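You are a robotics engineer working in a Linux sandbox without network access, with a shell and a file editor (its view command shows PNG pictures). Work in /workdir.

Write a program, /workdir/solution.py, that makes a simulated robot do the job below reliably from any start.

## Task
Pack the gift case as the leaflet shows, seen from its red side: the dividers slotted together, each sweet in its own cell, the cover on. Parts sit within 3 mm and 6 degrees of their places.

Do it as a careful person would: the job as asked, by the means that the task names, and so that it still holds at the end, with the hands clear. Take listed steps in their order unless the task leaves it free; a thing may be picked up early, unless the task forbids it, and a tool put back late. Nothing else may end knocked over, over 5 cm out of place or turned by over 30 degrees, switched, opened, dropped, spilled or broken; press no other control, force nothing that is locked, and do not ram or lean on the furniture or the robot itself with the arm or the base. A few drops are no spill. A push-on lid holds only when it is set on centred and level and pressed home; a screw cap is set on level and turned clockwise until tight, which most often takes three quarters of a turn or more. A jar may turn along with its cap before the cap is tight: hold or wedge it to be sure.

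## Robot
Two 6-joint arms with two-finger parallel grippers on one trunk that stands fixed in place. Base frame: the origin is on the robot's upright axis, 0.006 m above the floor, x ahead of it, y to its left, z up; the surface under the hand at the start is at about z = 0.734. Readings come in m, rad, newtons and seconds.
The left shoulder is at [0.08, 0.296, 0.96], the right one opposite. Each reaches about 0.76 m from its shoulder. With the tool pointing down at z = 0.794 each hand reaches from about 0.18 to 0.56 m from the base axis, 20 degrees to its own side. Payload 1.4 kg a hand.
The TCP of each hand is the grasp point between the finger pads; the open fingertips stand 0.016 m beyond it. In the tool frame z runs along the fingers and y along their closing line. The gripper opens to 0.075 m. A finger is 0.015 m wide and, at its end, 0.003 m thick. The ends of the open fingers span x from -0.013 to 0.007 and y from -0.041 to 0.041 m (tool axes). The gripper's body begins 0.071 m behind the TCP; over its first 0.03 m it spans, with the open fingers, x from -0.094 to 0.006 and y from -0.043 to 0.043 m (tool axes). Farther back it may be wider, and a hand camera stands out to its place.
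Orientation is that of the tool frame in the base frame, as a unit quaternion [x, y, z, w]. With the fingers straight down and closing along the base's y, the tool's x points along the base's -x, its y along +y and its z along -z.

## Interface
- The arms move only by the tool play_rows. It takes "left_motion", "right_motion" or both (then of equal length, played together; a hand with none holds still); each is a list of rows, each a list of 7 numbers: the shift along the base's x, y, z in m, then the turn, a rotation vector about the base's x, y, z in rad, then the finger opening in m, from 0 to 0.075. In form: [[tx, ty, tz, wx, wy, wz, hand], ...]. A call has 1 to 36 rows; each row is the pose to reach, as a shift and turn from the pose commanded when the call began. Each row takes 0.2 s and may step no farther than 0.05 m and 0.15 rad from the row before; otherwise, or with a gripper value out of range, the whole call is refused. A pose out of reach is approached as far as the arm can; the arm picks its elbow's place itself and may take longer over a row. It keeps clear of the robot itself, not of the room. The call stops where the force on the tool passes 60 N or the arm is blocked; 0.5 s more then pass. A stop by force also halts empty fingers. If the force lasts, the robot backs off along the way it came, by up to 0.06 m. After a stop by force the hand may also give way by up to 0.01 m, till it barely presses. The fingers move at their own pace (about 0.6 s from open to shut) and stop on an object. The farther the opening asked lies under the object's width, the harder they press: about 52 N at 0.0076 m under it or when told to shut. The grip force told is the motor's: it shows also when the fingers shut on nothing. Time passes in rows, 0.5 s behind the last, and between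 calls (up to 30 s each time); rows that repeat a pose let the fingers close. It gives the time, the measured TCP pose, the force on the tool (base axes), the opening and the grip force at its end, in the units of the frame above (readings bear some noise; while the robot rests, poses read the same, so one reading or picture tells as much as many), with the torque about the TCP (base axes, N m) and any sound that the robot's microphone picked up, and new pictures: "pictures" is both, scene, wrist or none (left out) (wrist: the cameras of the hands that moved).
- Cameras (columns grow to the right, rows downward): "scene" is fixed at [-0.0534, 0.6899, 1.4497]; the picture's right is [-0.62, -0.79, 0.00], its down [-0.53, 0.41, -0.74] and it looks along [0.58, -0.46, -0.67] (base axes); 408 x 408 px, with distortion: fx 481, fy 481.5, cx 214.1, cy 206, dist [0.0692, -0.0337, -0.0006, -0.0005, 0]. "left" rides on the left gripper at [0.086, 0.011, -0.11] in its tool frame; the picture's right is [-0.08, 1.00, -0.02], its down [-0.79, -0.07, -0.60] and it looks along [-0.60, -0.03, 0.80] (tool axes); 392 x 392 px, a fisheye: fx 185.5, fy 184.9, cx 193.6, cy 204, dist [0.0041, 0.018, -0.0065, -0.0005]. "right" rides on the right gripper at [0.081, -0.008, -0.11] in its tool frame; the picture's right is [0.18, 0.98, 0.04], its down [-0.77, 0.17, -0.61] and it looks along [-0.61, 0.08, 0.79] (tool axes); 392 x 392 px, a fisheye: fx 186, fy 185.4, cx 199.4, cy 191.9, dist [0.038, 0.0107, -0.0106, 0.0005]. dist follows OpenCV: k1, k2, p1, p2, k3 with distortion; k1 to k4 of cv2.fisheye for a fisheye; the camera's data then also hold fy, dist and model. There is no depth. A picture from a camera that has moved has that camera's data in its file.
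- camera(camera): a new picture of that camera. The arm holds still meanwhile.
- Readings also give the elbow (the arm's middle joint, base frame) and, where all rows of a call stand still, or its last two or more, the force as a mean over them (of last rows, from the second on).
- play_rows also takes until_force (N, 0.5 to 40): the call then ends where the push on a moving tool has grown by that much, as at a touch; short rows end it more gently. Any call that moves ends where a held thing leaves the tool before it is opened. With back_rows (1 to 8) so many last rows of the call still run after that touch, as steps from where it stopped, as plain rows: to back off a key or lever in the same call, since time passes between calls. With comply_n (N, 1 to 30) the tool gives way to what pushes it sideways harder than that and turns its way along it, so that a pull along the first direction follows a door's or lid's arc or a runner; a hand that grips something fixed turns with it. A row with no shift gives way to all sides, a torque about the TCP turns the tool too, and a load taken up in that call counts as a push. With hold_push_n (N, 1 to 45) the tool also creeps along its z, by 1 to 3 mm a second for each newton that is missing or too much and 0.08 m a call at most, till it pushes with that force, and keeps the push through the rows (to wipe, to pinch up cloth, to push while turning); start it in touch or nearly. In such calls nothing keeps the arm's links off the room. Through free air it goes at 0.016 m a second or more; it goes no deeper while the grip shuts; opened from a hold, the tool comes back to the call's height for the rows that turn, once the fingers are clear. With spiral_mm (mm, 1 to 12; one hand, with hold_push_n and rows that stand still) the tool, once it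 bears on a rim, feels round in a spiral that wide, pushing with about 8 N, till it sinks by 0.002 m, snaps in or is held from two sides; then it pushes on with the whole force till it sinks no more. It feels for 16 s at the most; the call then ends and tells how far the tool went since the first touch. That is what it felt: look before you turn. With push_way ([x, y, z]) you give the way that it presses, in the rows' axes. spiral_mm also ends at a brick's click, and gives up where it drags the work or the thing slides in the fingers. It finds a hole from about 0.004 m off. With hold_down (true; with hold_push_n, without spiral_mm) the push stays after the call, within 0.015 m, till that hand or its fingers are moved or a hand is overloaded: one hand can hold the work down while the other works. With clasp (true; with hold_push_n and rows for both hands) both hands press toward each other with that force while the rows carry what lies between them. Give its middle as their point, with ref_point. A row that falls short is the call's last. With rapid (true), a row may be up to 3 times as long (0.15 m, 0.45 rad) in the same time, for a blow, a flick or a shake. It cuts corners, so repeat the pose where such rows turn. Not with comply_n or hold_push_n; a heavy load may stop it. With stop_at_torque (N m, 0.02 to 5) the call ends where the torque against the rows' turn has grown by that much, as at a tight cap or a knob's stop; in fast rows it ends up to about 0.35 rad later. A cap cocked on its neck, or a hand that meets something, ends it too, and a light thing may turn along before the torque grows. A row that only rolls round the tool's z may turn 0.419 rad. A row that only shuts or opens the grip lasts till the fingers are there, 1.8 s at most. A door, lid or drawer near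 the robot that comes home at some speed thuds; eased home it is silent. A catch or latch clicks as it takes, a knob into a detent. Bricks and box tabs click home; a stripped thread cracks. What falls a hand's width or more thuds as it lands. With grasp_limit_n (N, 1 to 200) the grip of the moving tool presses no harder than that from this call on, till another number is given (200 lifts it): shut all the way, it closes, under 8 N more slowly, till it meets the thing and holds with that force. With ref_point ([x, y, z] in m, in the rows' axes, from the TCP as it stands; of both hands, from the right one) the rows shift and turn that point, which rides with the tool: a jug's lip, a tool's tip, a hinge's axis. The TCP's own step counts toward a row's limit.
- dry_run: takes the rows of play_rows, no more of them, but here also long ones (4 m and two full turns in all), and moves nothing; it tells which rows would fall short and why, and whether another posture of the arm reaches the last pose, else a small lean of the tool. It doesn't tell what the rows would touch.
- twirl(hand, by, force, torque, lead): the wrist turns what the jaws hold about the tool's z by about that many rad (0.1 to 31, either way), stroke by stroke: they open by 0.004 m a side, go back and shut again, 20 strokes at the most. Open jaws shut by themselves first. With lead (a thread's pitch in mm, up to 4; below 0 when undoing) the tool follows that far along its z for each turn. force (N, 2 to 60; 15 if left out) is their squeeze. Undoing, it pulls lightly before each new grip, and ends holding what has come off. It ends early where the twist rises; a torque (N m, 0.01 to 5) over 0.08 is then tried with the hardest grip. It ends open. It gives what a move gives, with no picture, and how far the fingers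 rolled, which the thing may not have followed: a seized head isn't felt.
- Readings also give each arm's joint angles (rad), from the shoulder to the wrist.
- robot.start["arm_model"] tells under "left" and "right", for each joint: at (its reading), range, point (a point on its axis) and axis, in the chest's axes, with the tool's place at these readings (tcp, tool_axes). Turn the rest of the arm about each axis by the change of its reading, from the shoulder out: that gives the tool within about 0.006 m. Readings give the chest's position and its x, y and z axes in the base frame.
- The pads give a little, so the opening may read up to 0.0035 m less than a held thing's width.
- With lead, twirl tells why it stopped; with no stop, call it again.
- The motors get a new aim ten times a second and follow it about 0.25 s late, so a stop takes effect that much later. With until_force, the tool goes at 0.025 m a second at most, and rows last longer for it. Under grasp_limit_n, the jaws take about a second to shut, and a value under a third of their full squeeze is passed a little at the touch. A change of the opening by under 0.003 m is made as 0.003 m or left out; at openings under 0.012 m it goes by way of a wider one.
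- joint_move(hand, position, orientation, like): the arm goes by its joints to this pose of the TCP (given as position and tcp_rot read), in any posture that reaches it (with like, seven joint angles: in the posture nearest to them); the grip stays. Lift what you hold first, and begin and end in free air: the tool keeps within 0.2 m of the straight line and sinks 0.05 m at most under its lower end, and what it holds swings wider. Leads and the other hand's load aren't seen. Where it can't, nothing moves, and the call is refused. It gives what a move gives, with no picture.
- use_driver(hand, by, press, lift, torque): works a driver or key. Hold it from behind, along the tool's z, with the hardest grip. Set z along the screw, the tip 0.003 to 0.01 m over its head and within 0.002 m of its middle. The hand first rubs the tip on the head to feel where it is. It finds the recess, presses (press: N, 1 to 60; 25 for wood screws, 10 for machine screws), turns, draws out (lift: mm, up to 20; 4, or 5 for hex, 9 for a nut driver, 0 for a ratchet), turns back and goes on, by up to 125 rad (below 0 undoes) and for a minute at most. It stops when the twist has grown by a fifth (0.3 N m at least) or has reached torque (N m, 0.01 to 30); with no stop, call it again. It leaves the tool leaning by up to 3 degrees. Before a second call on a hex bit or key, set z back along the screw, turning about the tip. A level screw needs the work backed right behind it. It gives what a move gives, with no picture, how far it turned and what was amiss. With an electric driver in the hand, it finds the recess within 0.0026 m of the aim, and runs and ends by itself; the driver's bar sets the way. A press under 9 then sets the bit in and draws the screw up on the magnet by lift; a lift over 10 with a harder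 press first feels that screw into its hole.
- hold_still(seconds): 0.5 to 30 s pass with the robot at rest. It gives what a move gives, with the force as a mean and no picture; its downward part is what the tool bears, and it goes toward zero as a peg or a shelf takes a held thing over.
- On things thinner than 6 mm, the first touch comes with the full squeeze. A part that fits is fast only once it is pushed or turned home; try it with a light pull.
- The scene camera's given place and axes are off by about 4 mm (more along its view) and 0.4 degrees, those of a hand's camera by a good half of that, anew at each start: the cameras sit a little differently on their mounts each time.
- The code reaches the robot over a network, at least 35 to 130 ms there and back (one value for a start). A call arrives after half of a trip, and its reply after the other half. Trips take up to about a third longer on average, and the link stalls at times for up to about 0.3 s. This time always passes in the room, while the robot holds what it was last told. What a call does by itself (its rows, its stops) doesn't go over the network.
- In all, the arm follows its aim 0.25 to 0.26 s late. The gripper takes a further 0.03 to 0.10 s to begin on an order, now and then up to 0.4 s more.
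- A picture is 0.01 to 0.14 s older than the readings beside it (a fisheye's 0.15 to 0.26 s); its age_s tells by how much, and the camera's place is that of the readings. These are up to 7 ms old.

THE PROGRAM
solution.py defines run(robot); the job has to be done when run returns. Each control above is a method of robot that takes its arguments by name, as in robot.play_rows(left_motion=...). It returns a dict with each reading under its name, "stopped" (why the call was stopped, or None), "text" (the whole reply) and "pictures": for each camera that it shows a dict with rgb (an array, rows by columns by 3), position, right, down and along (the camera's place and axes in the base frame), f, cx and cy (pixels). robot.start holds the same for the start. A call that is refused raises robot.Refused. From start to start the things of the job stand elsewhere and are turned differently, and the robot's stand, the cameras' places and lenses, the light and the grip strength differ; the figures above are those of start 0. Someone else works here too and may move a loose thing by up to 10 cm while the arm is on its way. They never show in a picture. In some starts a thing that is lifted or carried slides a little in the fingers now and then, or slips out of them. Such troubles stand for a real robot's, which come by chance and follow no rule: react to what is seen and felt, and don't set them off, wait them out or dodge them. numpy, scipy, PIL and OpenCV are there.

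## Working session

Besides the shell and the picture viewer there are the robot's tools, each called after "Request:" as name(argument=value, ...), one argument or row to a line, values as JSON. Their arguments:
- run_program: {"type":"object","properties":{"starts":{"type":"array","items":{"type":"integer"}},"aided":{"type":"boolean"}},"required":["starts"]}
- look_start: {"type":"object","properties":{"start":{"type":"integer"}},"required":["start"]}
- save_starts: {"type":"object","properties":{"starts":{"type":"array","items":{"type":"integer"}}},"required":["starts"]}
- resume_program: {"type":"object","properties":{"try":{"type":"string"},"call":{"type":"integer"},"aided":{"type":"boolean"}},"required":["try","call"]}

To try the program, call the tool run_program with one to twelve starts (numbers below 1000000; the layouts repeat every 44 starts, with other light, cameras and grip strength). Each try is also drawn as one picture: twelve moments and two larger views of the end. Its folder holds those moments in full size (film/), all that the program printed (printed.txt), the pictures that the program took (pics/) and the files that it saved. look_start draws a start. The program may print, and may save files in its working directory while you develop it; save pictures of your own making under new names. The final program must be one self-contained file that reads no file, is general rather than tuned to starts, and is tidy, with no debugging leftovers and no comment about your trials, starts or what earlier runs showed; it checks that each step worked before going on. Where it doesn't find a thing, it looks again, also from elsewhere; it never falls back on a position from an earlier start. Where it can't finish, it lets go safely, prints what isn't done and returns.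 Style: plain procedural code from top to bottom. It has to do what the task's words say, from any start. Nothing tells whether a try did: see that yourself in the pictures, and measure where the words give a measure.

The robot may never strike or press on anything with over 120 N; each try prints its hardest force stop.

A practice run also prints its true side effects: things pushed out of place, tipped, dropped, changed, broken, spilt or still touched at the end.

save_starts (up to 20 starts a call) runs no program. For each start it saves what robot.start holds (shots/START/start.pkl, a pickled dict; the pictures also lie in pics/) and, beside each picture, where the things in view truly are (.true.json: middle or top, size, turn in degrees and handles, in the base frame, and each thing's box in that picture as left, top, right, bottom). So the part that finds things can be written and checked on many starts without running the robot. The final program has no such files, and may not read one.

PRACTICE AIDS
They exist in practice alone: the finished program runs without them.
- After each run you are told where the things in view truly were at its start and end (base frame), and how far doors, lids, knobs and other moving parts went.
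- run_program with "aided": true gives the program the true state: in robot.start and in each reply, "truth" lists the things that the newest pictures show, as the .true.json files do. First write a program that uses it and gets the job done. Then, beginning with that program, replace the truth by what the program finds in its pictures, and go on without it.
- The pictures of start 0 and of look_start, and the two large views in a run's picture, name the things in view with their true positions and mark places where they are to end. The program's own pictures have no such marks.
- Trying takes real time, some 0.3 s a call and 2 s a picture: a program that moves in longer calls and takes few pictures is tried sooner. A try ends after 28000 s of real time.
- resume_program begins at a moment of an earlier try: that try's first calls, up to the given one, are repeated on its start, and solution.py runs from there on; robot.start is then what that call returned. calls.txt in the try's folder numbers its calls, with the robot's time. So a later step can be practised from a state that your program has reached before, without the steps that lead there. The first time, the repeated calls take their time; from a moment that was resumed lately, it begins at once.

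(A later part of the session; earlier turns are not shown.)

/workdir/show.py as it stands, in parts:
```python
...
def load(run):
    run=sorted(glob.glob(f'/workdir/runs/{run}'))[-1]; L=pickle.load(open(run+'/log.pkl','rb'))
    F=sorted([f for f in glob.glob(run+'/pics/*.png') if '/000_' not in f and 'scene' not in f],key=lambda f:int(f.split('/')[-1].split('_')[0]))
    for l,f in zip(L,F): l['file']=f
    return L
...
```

```bash
cd /workdir && cat src/80_sweets.py src/85_cover.py src/90_run.py dbg.py ed.py
```

```text
# ---------------------------------------------------------------- sweets

SOFT_GRIP = 3.5


def cell_point(job, cell):
    row, column = cell
    return on(job, "case", shift((row - 1) * CELL, (1 - column) * CELL, CASE_FLOOR))[:3, 3]


def in_case(job, point):
    return abs(carry(inverse(thing_pose(job, "case")), point)[:2]).max() < CASE_OUTER * mm(job)


def sweet_hold(job, kind, pitch):
    """The tool's pose from the foot of a sweet. The beehive tapers, so it is taken right at its base."""
    return shift(z=(9 if kind == BEEHIVE else 12) * mm(job)) @ pointing(0, pitch) @ shift(z=4 * MM - FINGERTIP)


def clearance(job, sweet, tools, opening):
    """How far the fingers keep from the cells' walls and from the other sweets."""
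    outline = [[x, side * (opening / 2 / MM + thick), 16 - up] for up, thick in ((0, 3), (8, 4), (16, 5), (24, 6.5), (32, 8), (48, 15))
               for x in (6, -up / 2, -6 - 0.9 * up) for side in (1, -1)]
    points = np.array(outline) * MM @ np.swapaxes(tools[..., :3, :3], -1, -2) + tools[..., None, :3, 3]
    X = carry(inverse(thing_pose(job, "case")), points) / mm(job)
    square = abs(X[..., :2]).max(-1)
    aside = np.where(square < 1.5 * CELL, (CELL - DIVIDER_THICKNESS) / 2 - abs(wrap(X[..., :2], CELL)).max(-1), square - CASE_OUTER)
    gaps = [np.maximum(aside, X[..., 2] - CASE_TOP)]
    for other in job["sweets"]:
        if other is not sweet:
            X = (points - other["point"]) / mm(job)
            gaps.append(np.maximum(np.hypot(X[..., 0], X[..., 1]) - SWEET_RADIUS, X[..., 2] - SWEET_HEIGHT))
    return np.min(gaps, (0, -1)) * mm(job)


def sweet_opening(job, point):
    return (41 if in_case(job, point) else 48) * mm(job)


def plan_sweet(job, sweet, source, goal, hands=HANDS):
    """The best way to carry a sweet upright between two points: its cost, the hand, its pitch and its yaw at both ends."""
    pitch, yaw = np.meshgrid(np.arange(0, 49, 4) * DEG, np.arange(-120, 121, 7.5) * DEG + place_of(job, "case")[3], indexing="ij")
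    plans = []
    for hand in hands:
        costs = []
        for point in (source, goal):
            tools = shift(*point) @ spin("z", yaw) @ sweet_hold(job, sweet["kind"], pitch)
            joints, room = joints_at(job, hand, tools)
            room = np.minimum(room, joints_at(job, hand, shift(z=0.05) @ tools)[1])
            tight = np.maximum(4 - clearance(job, sweet, tools, sweet_opening(job, point)) / MM, 0)
            twist = abs(joints[..., 4] - np.pi / 2) + 0.3 * abs(joints[..., 5])
            costs.append(0.15 * tight ** 2 + twist + 150 * np.maximum(0.03 - room, 0) + 1000 * (room < 0.006))
        total = costs[0].min(1) + costs[1].min(1) + ((pitch[:, 0] / DEG - 12) / 15) ** 2 + 2 * (hand != job["working"])
        best = total.argmin()
        plans.append((total[best], hand, pitch[best, 0], *(yaw[best, cost[best].argmin()] for cost in costs)))
    return min(plans)


def next_move(job, sweet, cell, hands=HANDS):
    """Where to carry a sweet next, and how: to its cell, or to an empty one from where the other hand can take it on."""
    source, goal = sweet["point"], cell_point(job, cell)
    plan = plan_sweet(job, sweet, source, goal, hands)
    moves = [(plan[0], goal, plan)]
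    if plan[0] > 25:
        for between_cell in np.ndindex(3, 3):
            stop = cell_point(job, between_cell)
            if min(np.linalg.norm(other["point"] - stop) for other in job["sweets"]) > 0.03:
                plan = plan_sweet(job, sweet, source, stop, hands)
                cost = plan[0] + plan_sweet(job, sweet, stop, goal)[0] + 10 * (job["order"][between_cell] == sweet["kind"])
                moves.append((cost, stop, plan))
    return min(moves, key=lambda move: move[0])


def spot_sweet(job, hand, sweet, model):
    """Looks down on a sweet and makes it the item. Tells whether it was found about where it should be."""
    expected = sweet["point"].copy()
    for distance, swing in ((0.18, 0), (0.2, 0.7), (0.28, -0.7)):
        view = look_at(job, hand, expected + [0, 0, 0.015], distance, swing)
        inside = in_case(job, expected)
        if inside:
            locate(job, view, "case", case_model(job))
        sweet["lost"] = True
        note_sweets(job, [view], centre=expected, reach=0.16)
        if sweet["lost"]:
            continue
        if np.linalg.norm(sweet["point"] - expected) > 0.025:
            return False
        floor = (CASE_FLOOR if inside else TRAY_FLOOR) * mm(job)
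        suppose(job, "item", [*sweet["point"][:2], floor, 0], [3 * MM, 3 * MM, 0 if inside else 1 * MM, 0])
        if locate(job, view, "item", model):
            sweet["point"] = thing_pose(job, "item")[:3, 3]
            return True
    if sweet["lost"]:
        note_sweets(job, look_round(job))
    return False


def take_sweet(job, hand, sweet, model, yaw, pitch):
    """Grips the item softly and lifts it; gives its pose in tool axes, or None."""
    def grasp(height):
        return shift(z=height) @ thing_pose(job, "item") @ spin("z", yaw) @ sweet_hold(job, sweet["kind"], pitch)

    opening, held = sweet_opening(job, sweet["point"]), None
    travel(job, hand, grasp(0.06), opening=opening)
    glide(job, hand, [grasp(0.034)])
    if not locate(job, look(job, hand), "item", model):
        return None
    steer(job, hand, grasp(0.03), (1.5 * MM, 4 * MM, 1 * DEG), 2)
    glide(job, hand, [grasp(0.002)], 0.004)
    if locate(job, look(job, hand), "item", model, 0.3):
        steer(job, hand, grasp(0), (1.2 * MM, 1 * MM, 1 * DEG))
        if grip(job, hand, 0, 8, grasp_limit_n=SOFT_GRIP) > 27 * mm(job):
            held = inverse(tool_pose(job, hand)) @ thing_pose(job, "item") @ spin("z", yaw)
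            held[1, 3] = 0
        else:
            grip(job, hand, opening)
    glide(job, hand, [grasp(0.03)], 0.004) and glide(job, hand, [grasp(0.05)])
    return held


def watch_sweet(job, hand, model, held):
    """Looks at the sweet in the hand and at the case under it; gives its pose in tool axes, or None if it is gone."""
    if job[hand]["width"] < 10 * MM:
        return None
    view = look(job, hand)
    seen, share = fit_held(job, view, model, held, leeway(np.array([1, 0.3, 1.5]) * MM, np.array([0.2, 0.2, 0.01]) * DEG))
    held = seen if share > 0.35 else held
    job[hand]["load"] = [carry(held, lathe([(SWEET_RADIUS, 0), (SWEET_RADIUS, SWEET_HEIGHT)], 8) * mm(job))]
    locate(job, past_load(job, view), "case", case_model(job))
    return held


def put_sweet(job, hand, sweet, model, held, goal, yaw):
    """Carries the sweet to a point in the case and sets it down there."""
    spot = inverse(thing_pose(job, "case")) @ shift(*goal) @ spin("z", yaw)

    def over(height):
        return shift(z=height) @ thing_pose(job, "case") @ spot @ inverse(held)

    travel(job, hand, over(0.05))
    for height, within in ((0.036, 3), (0.024, 1.5), (0.001, 0.8)):
        sweet["point"][:2] = (tool_pose(job, hand) @ held)[:2, 3]
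        held = watch_sweet(job, hand, model, held) if height < 0.03 or job[hand]["width"] < 10 * MM else held
        if held is None:
            break
        glide(job, hand, [over(height)], 0.004)
        steer(job, hand, over(height), (within * MM, 2 * within * MM, 1.5 * DEG), 6)
        DEBUG(job, "now", SIX(inverse(over(0) @ held) @ tool_pose(job, hand) @ held))
    let_go(job, hand, max(job[hand]["width"], 35 * mm(job)) + 5 * MM)


def pack_sweet(job, cell):
    kind = job["order"][cell]
    model = make_model(sweet_solids(kind), 3, ANYTHING)
    choice = [sweet for sweet in job["sweets"] if sweet["cell"] == cell]
    choice = choice or [sweet for sweet in job["sweets"] if sweet["kind"] == kind and sweet["cell"] is None]
    sweet = min(choice, key=lambda sweet: next_move(job, sweet, cell)[0] + 500 * sweet["lost"])
    sweet["cell"], tolerance = cell, 1.6 * MM
    for attempt in range(12):
        hand = next_move(job, sweet, cell)[2][1]
        if not spot_sweet(job, hand, sweet, model):
            continue
        off = np.linalg.norm((sweet["point"] - cell_point(job, cell))[:2])
        DEBUG(job, "result", cell, kind, (carry(inverse(thing_pose(job, "case")), sweet["point"]) / mm(job)).round(1), off / MM, NEAR(sweet["point"]))
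        if off < tolerance:
            return
        tolerance += 0.25 * MM * (off < 4 * MM and tolerance < 2.5 * MM)
        cost, goal, (_, _, pitch, yaw, goal_yaw) = next_move(job, sweet, cell, [hand])
        DEBUG(job, "plan", hand, cost, np.degrees([pitch, yaw, goal_yaw]), goal - cell_point(job, cell))
        held = take_sweet(job, hand, sweet, model, yaw, pitch) if cost < 1000 else None
        if held is not None:
            put_sweet(job, hand, sweet, model, held, goal, goal_yaw)
    raise Trouble("a sweet could not be found, reached or set in its cell")


# ---------------------------------------------------------------- the cover

def cover_hold(job, pitch):
    return shift(z=(COVER_TOP - 5) * mm(job)) @ pointing(0, pitch) @ shift(z=8 * MM - FINGERTIP)


def plan_cover(job, source, hands=HANDS):
    """The best way to carry the cover by its knob: its cost, the hand, the tool's pose on the cover, and its seat."""
    pitch, yaw, quarter = np.meshgrid(np.arange(10, 57, 2) * DEG, np.arange(0, 360, 5) * DEG, np.arange(4) * np.pi / 2, indexing="ij")
    hold, seat = spin("z", yaw) @ cover_hold(job, pitch), shift(z=CASE_STEP) @ spin("z", quarter)
    plans = []
    for hand in hands:
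        cost = ((pitch / DEG - 22) / 15) ** 2
        for tools in (source @ hold, on(job, "case", seat) @ hold):
            joints, room = joints_at(job, hand, tools)
            room = np.minimum(room, joints_at(job, hand, shift(z=0.05) @ tools)[1])
            twist = abs(joints[..., 4] - np.pi / 2) + 0.3 * abs(joints[..., 5])
            cost = cost + twist + 200 * np.maximum(0.03 - room, 0) + 1000 * (room < 0.004)
        best = np.unravel_index(cost.argmin(), cost.shape)
        plans.append((cost[best], hand, hold[best], seat[best]))
    return min(plans, key=lambda plan: plan[0])


def spot_cover(job, hand, model):
    """Looks at the cover from two sides and makes it the item. Tells whether it was found about where it should be."""
    inside = in_case(job, job["cover"])
    floor = CASE_STEP * mm(job) * inside
    view = look_at(job, hand, job["cover"] + [0, 0, floor + 0.03], 0.2, 0.7)
    if inside:
        locate(job, view, "case", case_model(job))
    score, x, y, _ = search(job, [view], "cover", job["cover"], 0.14, floor=floor)[0]
    DEBUG(job, "cover", score, x, y)
    if score < 0.4:
        job["cover"][:2] = search(job, look_round(job), "cover")[0, 1:3]
        return False
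    moved, job["cover"][:2] = np.linalg.norm(job["cover"][:2] - [x, y]), (x, y)
    if moved > 0.03:
        return False
    _, x, y, yaw = search(job, [view], "band", job["cover"], 0.012, floor=floor)[0]
    suppose(job, "item", [x, y, floor, yaw], [5 * MM, 5 * MM, 5 * MM * inside, 2 * DEG])
    return locate(job, view, "item", model) and locate(job, look_at(job, hand, job["cover"] + [0, 0, floor + 0.03], 0.19, -0.7), "item", model)


def take_cover(job, hand, model, hold):
    """Grips the cover by its knob and lifts it; gives its pose in tool axes, or None."""
    def grasp(height):
        return shift(z=height) @ thing_pose(job, "item") @ hold

    travel(job, hand, grasp(0.06), opening=0.045)
    for height in (0.025, 0.002):
        glide(job, hand, [grasp(height)], 0.005)
        if not locate(job, look(job, hand), "item", model, 0.3):
            rise(job, hand, 0.05)
            return None
    steer(job, hand, grasp(0), (1.2 * MM, 1.2 * MM, 0.8 * DEG))
    if not 20 * mm(job) < grip(job, hand, 0, 8, grasp_limit_n=30) < 30 * mm(job):
        let_go(job, hand, 0.045)
        return None
    held = inverse(tool_pose(job, hand)) @ thing_pose(job, "item")
    glide(job, hand, [grasp(0.06 - place_of(job, "item")[2])], 0.005)
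    return held


def watch_cover(job, hand, model, held):
    """Looks at the cover in the hand and at the case through it; gives its pose in tool axes, or None if it is gone."""
    if job[hand]["width"] < 8 * MM:
        return None
    view = look(job, hand)
    seen, share = fit_held(job, view, model, held, leeway(1.2 * MM, 1 * DEG, [0, 0, COVER_TOP * MM]))
    locate(job, view, "case", case_model(job))
    return seen if share > 0.4 else held


def seat_cover(job, hand, held, seat):
    """Lowers the cover onto the rim, rocks it until it slips over, and presses it home."""
    fit = {"hand": hand, "half": CASE_OUTER * mm(job), "lean": np.eye(4), "seat": on(job, "case", seat), "held": held}
    rim = (CASE_TOP - CASE_STEP) * mm(job) / MM
    work_in(job, fit, [0, 0, 0, rim + 4, rim + 4])
    steer(job, hand, tool_for(fit, np.array([0, 0, 0, rim + 3, rim + 3]) * MM), (0.8 * MM, 2 * MM, 0.5 * DEG))
    work_in(job, fit, [0, 0, 0, 2, 2])
    for sway in ((0, 0, 0), (3, 0, 0), (0, 3, 3), (0, 3, -3), (4, 4, 4), (4, -4, -4), (0, 5, -5)):
        if work_in(job, fit, [0, 0, 0, 0, 0], [0, 0, 0, -1, -1], [*sway, 0, 0])[3:].mean() < 2:
            break
    return work_in(job, fit, [0, 0, 0, 0, 0], [0, 0, 0, -5, -5])[3:].mean() < 2, work_in(job, fit, [0, 0, 0, 0, 0])


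def put_cover(job):
    model = make_model(cover_solids(), 4, ANYTHING)
    for attempt in range(6):
        hand = plan_cover(job, shift(*job["cover"]))[1]
        if not spot_cover(job, hand, model):
            continue
        cost, _, hold, seat = plan_cover(job, thing_pose(job, "item"), [hand])
        DEBUG(job, "plan", hand, cost, SIX(hold))
        held = take_cover(job, hand, model, hold) if cost < 1000 else None
        if held is None:
            continue
        held = watch_cover(job, hand, model, held)
        travel(job, hand, shift(z=0.04) @ on(job, "case", seat) @ inverse(held))
        for again in range(3):
            glide(job, hand, [shift(z=0.022) @ on(job, "case", seat) @ inverse(held)], 0.004)
            held = watch_cover(job, hand, model, held)
            DEBUG(job, "try", SIX(hold @ held))
            ok = seat_cover(job, hand, held, seat)[0]
            DEBUG(job, "result", ok, REL(["cover"]))
            if ok:
                break
        let_go(job, hand, 0.045)
        spot_cover(job, hand, model)
        DEBUG(job, "result", SIX(inverse(thing_pose(job, "case")) @ thing_pose(job, "item")), REL(["cover"]))
        look_at(job, hand, thing_pose(job, "case")[:3, 3], 0.2, 0.7, 52)
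        look_at(job, hand, thing_pose(job, "case")[:3, 3], 0.22, -0.7, 36)
        look_at(job, hand, thing_pose(job, "case")[:3, 3], 0.2, 0)
        return
    raise Trouble("the cover could not be found, reached or seated")


# ---------------------------------------------------------------- the job

def pack_row(job, row):
    """Fills a row, beginning at the end away from the loose sweets."""
    tray = np.mean([sweet["point"] for sweet in job["sweets"]], 0)
    for column in sorted(range(3), key=lambda column: -np.linalg.norm(cell_point(job, (row, column)) - tray)):
        pack_sweet(job, (row, column))


def run(robot):
    job = begin(robot)
    steps = [("finding the parts", survey, ())]
    steps += [(f"{'green' if material == GREEN else 'gold'} divider", pack_divider, (material, seat)) for material, seat in DIVIDER_SEATS]
    steps += [(f"{name} row of sweets", pack_row, (row,)) for row, name in ((2, "back"), (1, "middle"), (0, "front"))]
    steps += [("cover", put_cover, ())]
    for done, (_, step, arguments) in enumerate(steps):
        DEBUG(job, "STEP", _)
        try:
            step(job, *arguments)
        except (Trouble, robot.Refused) as trouble:
            print(f"Stopped: {trouble}. Not done: {', '.join(name for name, _, _ in steps[done:])}.")
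            break
    for hand in HANDS:
        park(job, hand)
    DEBUG(job, "END", REL([""]))
import pickle, copy, sys, time
np.set_printoptions(precision=2, suppress=True, linewidth=220)
DLOG = []; DMOV = []; DTXT = []; DSTATE = {"call": 0, "truth": {}, "t0": time.process_time()}
def SIX(T): return (to_six(T) * [1000, 1000, 1000, 57.3, 57.3, 57.3]).round(2)
def SAY(*a): DTXT.append(f'[{DSTATE["call"]}] ' + " ".join(f"{x:.4g}" if isinstance(x, float) else str(x) for x in a))
def DEBUG(job, *a):
    who = sys._getframe(1).f_code.co_name
    if who == "play":
        h, r, aim = a; f = sys._getframe(2); names = []
        while f and len(names) < 2: names.append(f.f_code.co_name); f = f.f_back
        DMOV.append((h, job[h]["joints"], joints_for(job[h]["links"], aim)[0], r[h + "_ft_force"], r[h + "_ft_torque"]))
        SAY("  mv", h[0], "<".join(names), (tool_pose(job, h)[:3, 3] * 1000).round(1), "lag", ((read_pose(r, h) - aim)[:3, 3] * 1000).round(1), ((job[h]["joints"] - joints_for(job[h]["links"], aim)[0]) * 1000).round().astype(int), "F", r[h + "_ft_force"], "w", r[h + "_grip_width"], r[h + "_gripper_force"], r["stopped"] or "", *[l for l in r["text"].split("\n") if not l.startswith(("left", "right", "chest", "clock", "truth"))])
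    elif who == "look":
        v = a[0]
        DLOG.append(dict(call=DSTATE["call"], who=sys._getframe(2).f_code.co_name, view={k: x for k, x in v.items() if k not in ("image", "looks", "free", "rgb")}, job=copy.deepcopy({k: x for k, x in job.items() if k not in ("robot", "views")}), truth=DSTATE.get("last"), fits=[]))
    elif len(a) == 4 and isinstance(a[1], dict) and "share" in a[1]:
        v, f, T0, thing = a
        SAY("  fit", thing, round(float(f["share"]), 2), len(f.get("near", [])), SIX(inverse(T0) @ f["pose"]))
        if "edges" in f and DLOG: DLOG[-1]["fits"].append((thing, project(v, carry(f["pose"], f["edges"]["points"])).astype(np.float32), f["near"] > 0.2, f["pose"], T0))
    else: SAY(*a)
class Spy:
    def __init__(s, r): s.r = r; s.start = r.start; s.Refused = r.Refused; s.note(r.start)
    def note(s, r):
        if r.get("truth"):
            DSTATE["last"] = r["truth"]
            for n in {t["name"] for t in r["truth"]}: DSTATE["truth"][n] = [t for t in r["truth"] if t["name"] == n]
    def __getattr__(s, n):
        def f(**k):
            DSTATE["call"] += 1; r = getattr(s.r, n)(**k); s.note(r); return r
        return f
_run = run
def run(robot):
    try: _run(Spy(robot))
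    finally:
        SAY("cpu", time.process_time() - DSTATE["t0"])
        open("dbg.txt", "w").write("\n".join(DTXT) + "\n"); pickle.dump(DLOG, open("log.pkl", "wb")); pickle.dump(DMOV, open("mov.pkl", "wb"))
import glob
def sub(key,a,b,n=1):
    p=glob.glob(f'/workdir/src/{key}*')[0] if key[0].isdigit() else key; s=open(p).read()
    assert s.count(a)==n,(key,s.count(a),a); open(p,'w').write(s.replace(a,b))
def fn(key,name,new):
    "replace a whole top-level function"
    import re
    p=glob.glob(f'/workdir/src/{key}*')[0]; s=open(p).read()
    m=re.search(r'^def '+name+r'\(.*?(?=\n\n\n|\n*\Z)',s,re.S|re.M); assert m,name
    s=s[:m.start()]+new.strip('\n')+s[m.end():]; open(p,'w').write(re.sub(r'\n{4,}','\n\n\n',s))
```

```bash
cd /workdir && cat t7.py dev.py t6.py show.py seg.sh; ls runs | tail -20; nproc
```

```text
exec(open('dev.py').read())
AROUND=CLUTTER
D=pickle.load(open('/tmp/sw.pkl','rb'))
MATERIALS[[BEEHIVE,PUNCH,RUM,MARZIPAN],2,:2]*=2.5
arc=np.radians([-25,0,20,40,60,80])
def L(parts): return [(lathe(p),m) for p,m in parts]
B={BEEHIVE:(lambda g:L([([(g[0],0),(g[1],5),(g[2],12),(g[3],20),(g[4],26),(3.5,g[5])],BEEHIVE)]),[17,17.5,16.2,12.5,7.5,30]),
 PUNCH:(lambda g:L([([(g[0],10),(g[0],g[1]-1.5),(g[0]-1.5,g[1])],PUNCH),([(g[2],0),(g[3],g[4])],CUP)]),[15.6,23,14.5,17,11]),
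 JAM:(lambda g:L([([(g[0],15),(g[0],g[1]+0.05)],JAM),([(g[3],0),(g[2],3),(g[2],g[1]-3),(g[4],g[1])],CUP),([(g[2]+0.05,g[5]),(g[2]+0.05,g[6])],JAM)]),[9.15,21.6,17,16,16,9,12]),
 RUM:(lambda g:L([(zip(g[0]*np.cos(arc),g[1]+(g[2]-g[1])*np.sin(arc)),RUM),([(g[3],0),(g[4],g[5])],CUP)]),[13.5,14.7,29,14.5,17,11]),
 MARZIPAN:(lambda g:L([(zip(g[0]*np.cos(arc),g[1]+(g[2]-g[1])*np.sin(arc)),MARZIPAN),([(g[3],0),(g[4],g[5])],CUP)]),[16.2,13,28,14.5,17,11])}
ims=[]
for k,(b,g) in B.items():
    g=bundle(b,g,[2]*len(g),D[k],(4,4,3,3,2,2,2),3,leeway(np.array([2,2,1])*MM,0.1*DEG)); m=make_model(b(g),3,CLUTTER); S={}
    for v,T,_,_ in D[k]:
        e=visible_edges(v,m,T); uv=project(v,carry(T,e['points']))
        for j,sg in enumerate((-1.5,1.5)):
            c=sample(v['looks'],uv+sg*e['normal'])
            for mat in set(e['sides'][:,j]//2): S.setdefault(mat,[]).append(c[e['sides'][:,j]//2==mat])
    for mat in S: c=np.concatenate(S[mat]); print('   ',mat,np.percentile(c,[10,50,90],axis=0).T.round(2).tolist())
    V=sorted(D[k],key=lambda V:-unit(inverse(V[1])[:3,3])[2])
    for i in np.linspace(0,len(V)-1,7).astype(int):
        v,T=V[i][:2]; f=fit_pose(v,m,T,leeway(2*MM,0.1*DEG)); u,w=np.clip(project(v,carry(T,[0,0,0.013])).astype(int),36,356); ims.append(overlay(v,f,3)[(w-36)*3:(w+36)*3,(u-36)*3:(u+36)*3])
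mont(ims,7,'v/a.png',1)
import glob,pickle,sys,time
for f in sorted(glob.glob('/workdir/src/[0-9]*.py')): exec(compile(open(f).read(),f,'exec'))
from mont import mont
from vis0 import draw
import truth as TR
def DEBUG(job,*a):
    if isinstance(a[0],str): print(*a)
np.set_printoptions(precision=3,suppress=True,linewidth=200)
def rd(r,h): return pose(Rotation.from_quat(r[h+'_tcp_rot']).as_matrix(),r[h+'_position'])
def six(T):
    x=to_six(T); return np.r_[x[:3]*1000,np.degrees(x[3:])].round(2)
SC=[0.9571,0.9341,0.9761,0.9617,1.0319,1.069,1.0237,1.0637,0.9329,1.0431,0.9376,1.0615,1.0421,1.0503,0.9457,1.0236,0.9888,0.9281,0.9271,1.0584,0.9296,1.069,1.0428,0.9534,1.0373,0.9841,0.9406,0.9434,0.9816,0.9608,0.9764,1.0319,0.9728,1.032,1.0468,0.9279,0.969,1.0434,1.056,0.9691,1.0299,0.9483,1.0616,0.9457]
def true_pose(t): return shift(t['centre'][0],t['centre'][1],t['foot_top_z'][0])@spin('z',(t['yaw']+90)*DEG)
def overlay(view,fit,sc=2):
    if 'edges' not in fit: return draw(view,[],sc)
    e=fit['edges']; uv=project(view,carry(fit['pose'],e['points'])); return draw(view,[uv[fit['near']<=0.2],uv[fit['near']>0.2]],sc)
def point_jac(builder,g,size,spacing=4.0):
    "model and d points / d g (by nearest neighbour on a small change)"
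    from scipy.spatial import cKDTree
    m=make_model(builder(g),spacing,AROUND); J=[]
    for k in range(len(g)):
        h=np.array(g,float); h[k]+=0.03
        P=make_model(builder(h),spacing,AROUND)['points']; d,i=cKDTree(P).query(m['points'])
        J.append(np.where(d[:,None]<1e-4,(P[i]-m['points'])/0.03,0))
    return m,np.stack(J,-1),cKDTree(m['points'])
def bundle(builder,g,sig,views,reaches=(4,3,2,2,2),spacing=4.0,st=leeway(0.01,0.1)):
    "views: list of [view,T,size(,T0)]"
    g=np.array(g,float); g0=g.copy(); n=len(g)
    for reach in reaches:
        cache={}; H=np.diag(1/np.array(sig,float)**2); b=H@(g-g0); allm=[]
        for V in views:
            v,T,size=V[:3]; T0=V[3] if len(V)>3 else T
            if size not in cache: cache[size]=point_jac(builder,g,size,spacing)
            m,JG,tree=cache[size]
            e=visible_edges(v,m,T); e=chosen(e,e['alone']); J=edge_slopes(v,e,T); place,merit=edge_candidates(v,e,T,reach,2); pr=to_six(inverse(T)@T0)
            x=settle(np.zeros((1,6)),J,place,merit,st,pr,[reach*0.4]*5)[0][0]; V[1]=T@from_six(x)
            miss=(J@x)[:,None]-place; near=merit*np.exp(-0.5*(miss/(reach*0.4))**2); k=near.argmax(1); i=np.arange(len(k)); miss=miss[i,k]; w=near[i,k]/(near[i,k]+0.3)*0.1/(reach*0.2)**2
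            J=np.c_[np.einsum('ni,nig->ng',J[:,:3],JG[tree.query(e['points'])[1]]),J]
            A=J.T@(J*w[:,None]); c=J.T@(w*miss); K=A[:n,n:]@np.linalg.inv(A[n:,n:]+st)
            H+=A[:n,:n]-K@A[n:,:n]; b+=c[:n]-K@(c[n:]+st@(x-pr)); allm.append(miss[near[i,k]>0.1])
        g-=1.2*np.linalg.solve(H,b)
    print(g.round(2),np.median(abs(np.concatenate(allm))).round(3),"sd",np.sqrt(np.diag(np.linalg.inv(H))).round(2))
    return g
def load_views(run,h=None):
    S,LOG=pickle.load(open(f'/workdir/runs/{run}/log.pkl','rb')); out=[]
    for l in LOG:
        if l[1]=='scene' or (h and l[1]!=h): continue
        p=l[2]['pictures'][l[1]]; M=inverse(rd(l[3],l[1]))@camera_pose(p)
        v=prepare(p,M,l[3][l[1]+'_grip_width']); v.update(M=M,C=camera_pose(p),hand=l[1],log=l); out.append(v)
    return out
def rectify(v,T,o,a,b,w,h,px):
    "plane o + a*u + b*v in model axes, mm"
    uu,vv=np.meshgrid(np.arange(-w*px,w*px+1)/px,np.arange(-h*px,h*px+1)/px)
    X=(np.array(o)+uu[...,None]*a+vv[...,None]*np.array(b))*MM
    return np.ascontiguousarray(sample(v['rgb'],project(v,carry(T,X)),cv2.INTER_CUBIC)[...,::-1])
import show
def logged(run,who=None):
    "yields (log entry, job after the look's fits (taken from the next entry), view)"
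    L=show.load(run)
    for l,n in zip(L,L[1:]+L[-1:]):
        if who and not who(l): continue
        h=l['view']['hand']; v=prepare(show.pict(l),l['job'][h]['mount'],l['job'][h]['width']); yield l,n['job'],v
KINDS={'bee':BEEHIVE,'pun':PUNCH,'jam':JAM,'rum':RUM,'mar':MARZIPAN}
def true_case(L,upto):
    c=[t for l in L if l['call']<=upto for t in (l['truth'] or []) if t['name']=='gift case'][-1]
    return true_pose(c),c['size'][0]/184
exec(open('dev.py').read())
D={k:[] for k in SYMBOLS}
for run in ('014_start20','014_start24','014_start30','015_start20','015_start21'):
    seen={}
    for l,_,v in logged(run,lambda l:any(f[0]=='item' for f in l['fits']) and 'cover' not in l['who']):
        f=[f for f in l['fits'] if f[0]=='item'][0]; job=l['job']; T=f[3]
        if len(f[2])>90: continue
        p=carry(eye_pose(job,v),T[:3,3]*mm(job)/MM)
        t=min([t for t in l['truth'] if t['name'][:3] in KINDS],key=lambda t:np.linalg.norm(t['centre'][:2]-p[:2]))
        if np.linalg.norm(t['centre'][:2]-p[:2])>0.02: continue
        key=(tuple(t['centre']),round(np.degrees(np.arccos(unit(inverse(T)[:3,3])[2]))/6)); seen[key]=seen.get(key,0)+1
        if seen[key]>1: continue
        v={k:x for k,x in v.items()}; v.update(run=run,call=l['call'],truth=t,inside=in_case(job,p),case=([g[3] for g in l['fits'] if g[0]=='case']+[None])[0])
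        D[KINDS[t['name'][:3]]].append([v,T,1,T])
print({k:len(x) for k,x in D.items()}); pickle.dump(D,open('/tmp/sw.pkl','wb'))
"show.py RUN cols scale [crop] calls...: overlays"
import sys,pickle,glob,cv2,numpy as np
from mont import mont
from vis0 import draw
def load(run):
    run=sorted(glob.glob(f'/workdir/runs/{run}'))[-1]; L=pickle.load(open(run+'/log.pkl','rb'))
    F=sorted([f for f in glob.glob(run+'/pics/*.png') if '/000_' not in f and 'scene' not in f],key=lambda f:int(f.split('/')[-1].split('_')[0]))
    for l,f in zip(L,F): l['file']=f
    return L
def pict(l): return dict(l['view'],rgb=cv2.imread(l['file'])[...,::-1].copy())
if __name__=='__main__':
    L=load(sys.argv[1]); cols=int(sys.argv[2]); sc=float(sys.argv[3]); a=sys.argv[4:]; raw='raw' in a; full='full' in a; a=[x for x in a if x not in('raw','full')]
    sel=[l for l in L if any((int(x.split('-')[0])<=l['call']<=int(x.split('-')[-1])) for x in a)]; ims=[]
    for l in sel:
        F=[] if raw else l['fits']
        im=draw(pict(l),[np.concatenate([f[1][~f[2]] for f in F]),np.concatenate([f[1][f[2]] for f in F])] if F else [],sc)
        ims.append(im if full else im[:int(250*sc),int(30*sc):int(362*sc)])
    mont(ims,cols,'v/a.png',1,[f"{l['call']} {l['who']}" for l in sel])
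#!/bin/bash
# seg.sh run from to [width]
awk -v a=$2 -v b=$3 '{n=substr($1,2)+0} n>=a && n<=b' runs/$1/dbg.txt | sed -E "s/  +/ /g; s/\[ /[/g; s/\('(green|gold )', \[[-0-9, ]+\], 0\),? ?//g" | cut -c1-${4:-190}
009_start24
010_start24
011_start20
011_start24
011_start36
011_start7
012_start20
012_start24
012_start36
012_start7
013_start20
013_start24
013_start30
013_start7
014_start20
014_start24
014_start30
014_start7
015_start20
015_start21
2
```

View /workdir/start0/pics/000_scene.png

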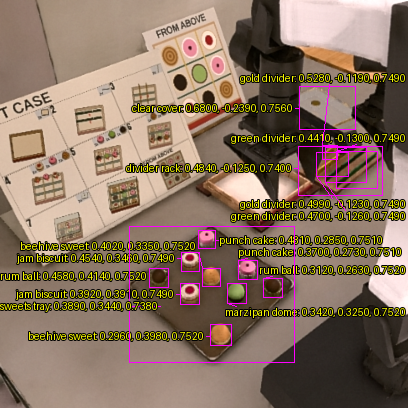

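```bash
cd /workdir && cat x2.py t2.py && python3 - <<'E'
import pickle,glob,numpy as np
np.set_printoptions(precision=1,suppress=True,linewidth=200)
for r in sorted(glob.glob('runs/01[45]_*')):
    L=[l for l in open(r+'/dbg.txt') if ' mv ' in l]; M=pickle.load(open(r+'/mov.pkl','rb'))
    for h in ('left','right'):
        d=np.array([(m[1]-m[2])*1000 for l,m in zip(L,M) if m[0]==h and ('travel' in l)])
        print(r,h,len(d),np.percentile(d,2,axis=0),np.percentile(d,98,axis=0))
E
```

```text
def run(robot):
    job = begin(robot); survey(job)
    for kind in SYMBOLS:
        model = make_model(sweet_solids(kind), 3, ANYTHING)
        sweet = min([s for s in job["sweets"] if s["kind"] == kind], key=lambda s: s["point"][0])
        hand = "left"
        for tip in (7, 10, 13, 16, 19):
            if not (spot_sweet(job, hand, sweet, model) or spot_sweet(job, hand, sweet, model)): continue
            _, _, pitch, yaw, _ = plan_sweet(job, sweet, sweet["point"], sweet["point"], [hand]); pitch = max(pitch, 24 * DEG)
            def grasp(height): return shift(z=height) @ thing_pose(job, "item") @ spin("z", yaw) @ shift(z=tip * mm(job) + 2 * MM) @ pointing(0, pitch) @ shift(z=2 * MM - FINGERTIP)
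            travel(job, hand, grasp(0.04), opening=0.048)
            locate(job, look(job, hand), "item", model)
            glide(job, hand, [grasp(0)], 0.004); steer(job, hand, grasp(0), (1.2 * MM, 0.7 * MM, 1 * DEG))
            look(job, hand); a = NEAR(sweet["point"]); off = SIX(inverse(grasp(0)) @ tool_pose(job, hand))[:3]
            w = grip(job, hand, 0, 8, grasp_limit_n=2); f = DTXT[-1].split(" w ")[1]
            glide(job, hand, [grasp(0.03)], 0.004); look(job, hand); b = NEAR(sweet["point"]); f2 = DTXT[-1].split(" w ")[1]
            DEBUG(job, "result", kind, tip, round(pitch / DEG), off, round(w / mm(job), 1), f, f2, np.subtract(b[1], a[1]), b[2])
            glide(job, hand, [grasp(-0.002)], 0.004); let_go(job, hand, 0.048)
exec(open('dev.py').read())
for run in sys.argv[1:]:
    L=show.load(run); s=SC[int(run.split('start')[1])%44]*MM
    for l in L:
        if l['who']!='watch_sweet': continue
        F={f[0]:f for f in l['fits']}; W,_=true_case(L,l['call'])
        if 'held' not in F or 'case' not in F: print(l['call'],'nofit'); continue
        est=(inverse(F['case'][3])@F['held'][3])[:3,3]/MM; pri=(inverse(F['case'][3])@F['held'][4])[:3,3]/MM
        t=min([t for t in l['truth'] if t['name'][:3] in KINDS],key=lambda t:np.linalg.norm(carry(inverse(W),t['centre'])/s-est))
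        tr=carry(inverse(W),[*t['centre'][:2],t['foot_top_z'][0]])/s
        print(run[-2:],l['call'],l['view']['hand'][0],t['name'][:3],round(l['job'][l['view']['hand']]['width']/s,1),(est-tr).round(1),(pri-est).round(1),t['tilt'],round(F['held'][2].mean(),2),round(F['case'][2].mean(),2),end=' | ' if l['call']%1==0 and est[2]>33 else '\n')
runs/014_start20 left 37 [ -4.8 -14.6 -22.4 -15.8  -6.7  -5.5] [ 4.7 14.7 26.  15.1  8.7  8.3]
runs/014_start20 right 85 [ -6.1 -13.4 -11.5 -12.6 -11.3  -9.3] [ 4.6 11.8 17.6  9.3  7.1 11. ]
runs/014_start24 left 85 [ -4.3 -20.3 -35.9 -16.9  -5.9 -10.4] [ 6.8 18.5 30.4 22.7  8.8  7.4]
runs/014_start24 right 72 [ -6.1 -12.1 -35.  -11.2  -8.6  -8.3] [ 7.7 19.4 16.8 19.5  8.5  9.8]
runs/014_start30 left 32 [ -7.1 -14.  -13.3 -10.2  -5.6  -4.4] [ 5.1 11.5 18.  15.2 10.6  5.5]
runs/014_start30 right 73 [ -5.3 -18.2 -20.4 -19.4  -9.7 -10.4] [ 4.5 18.2 26.  17.3  6.6  6.4]
runs/014_start7 left 27 [ -3.6 -15.4 -19.5 -15.5  -6.9  -5.3] [ 6.2 13.9 21.7 13.4 11.1  7.2]
runs/014_start7 right 10 [ -7.   -2.9 -19.5  -7.5  -7.1  -4.5] [ 4.8 16.9  8.6 19.2  7.   6.6]
runs/015_start20 left 59 [ -3.8 -12.3 -10.1 -13.3  -6.8  -6.7] [ 4.7 10.  15.3 13.6  7.3  7.4]
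runs/015_start20 right 10 [ -3.9 -15.   -6.8 -13.6  -6.9  -2.2] [ 6.9  9.  20.1  4.   7.3  7.7]
runs/015_start21 left 60 [ -3.9 -13.7 -10.1 -16.7  -8.5  -6.1] [ 5.5 11.2 18.3 11.9  6.4  7.5]
runs/015_start21 right 10 [ -3.8  -3.2 -13.3  -9.3  -5.1  -3.1] [ 5.1  8.4  4.9 13.3  8.9  8.3]
```

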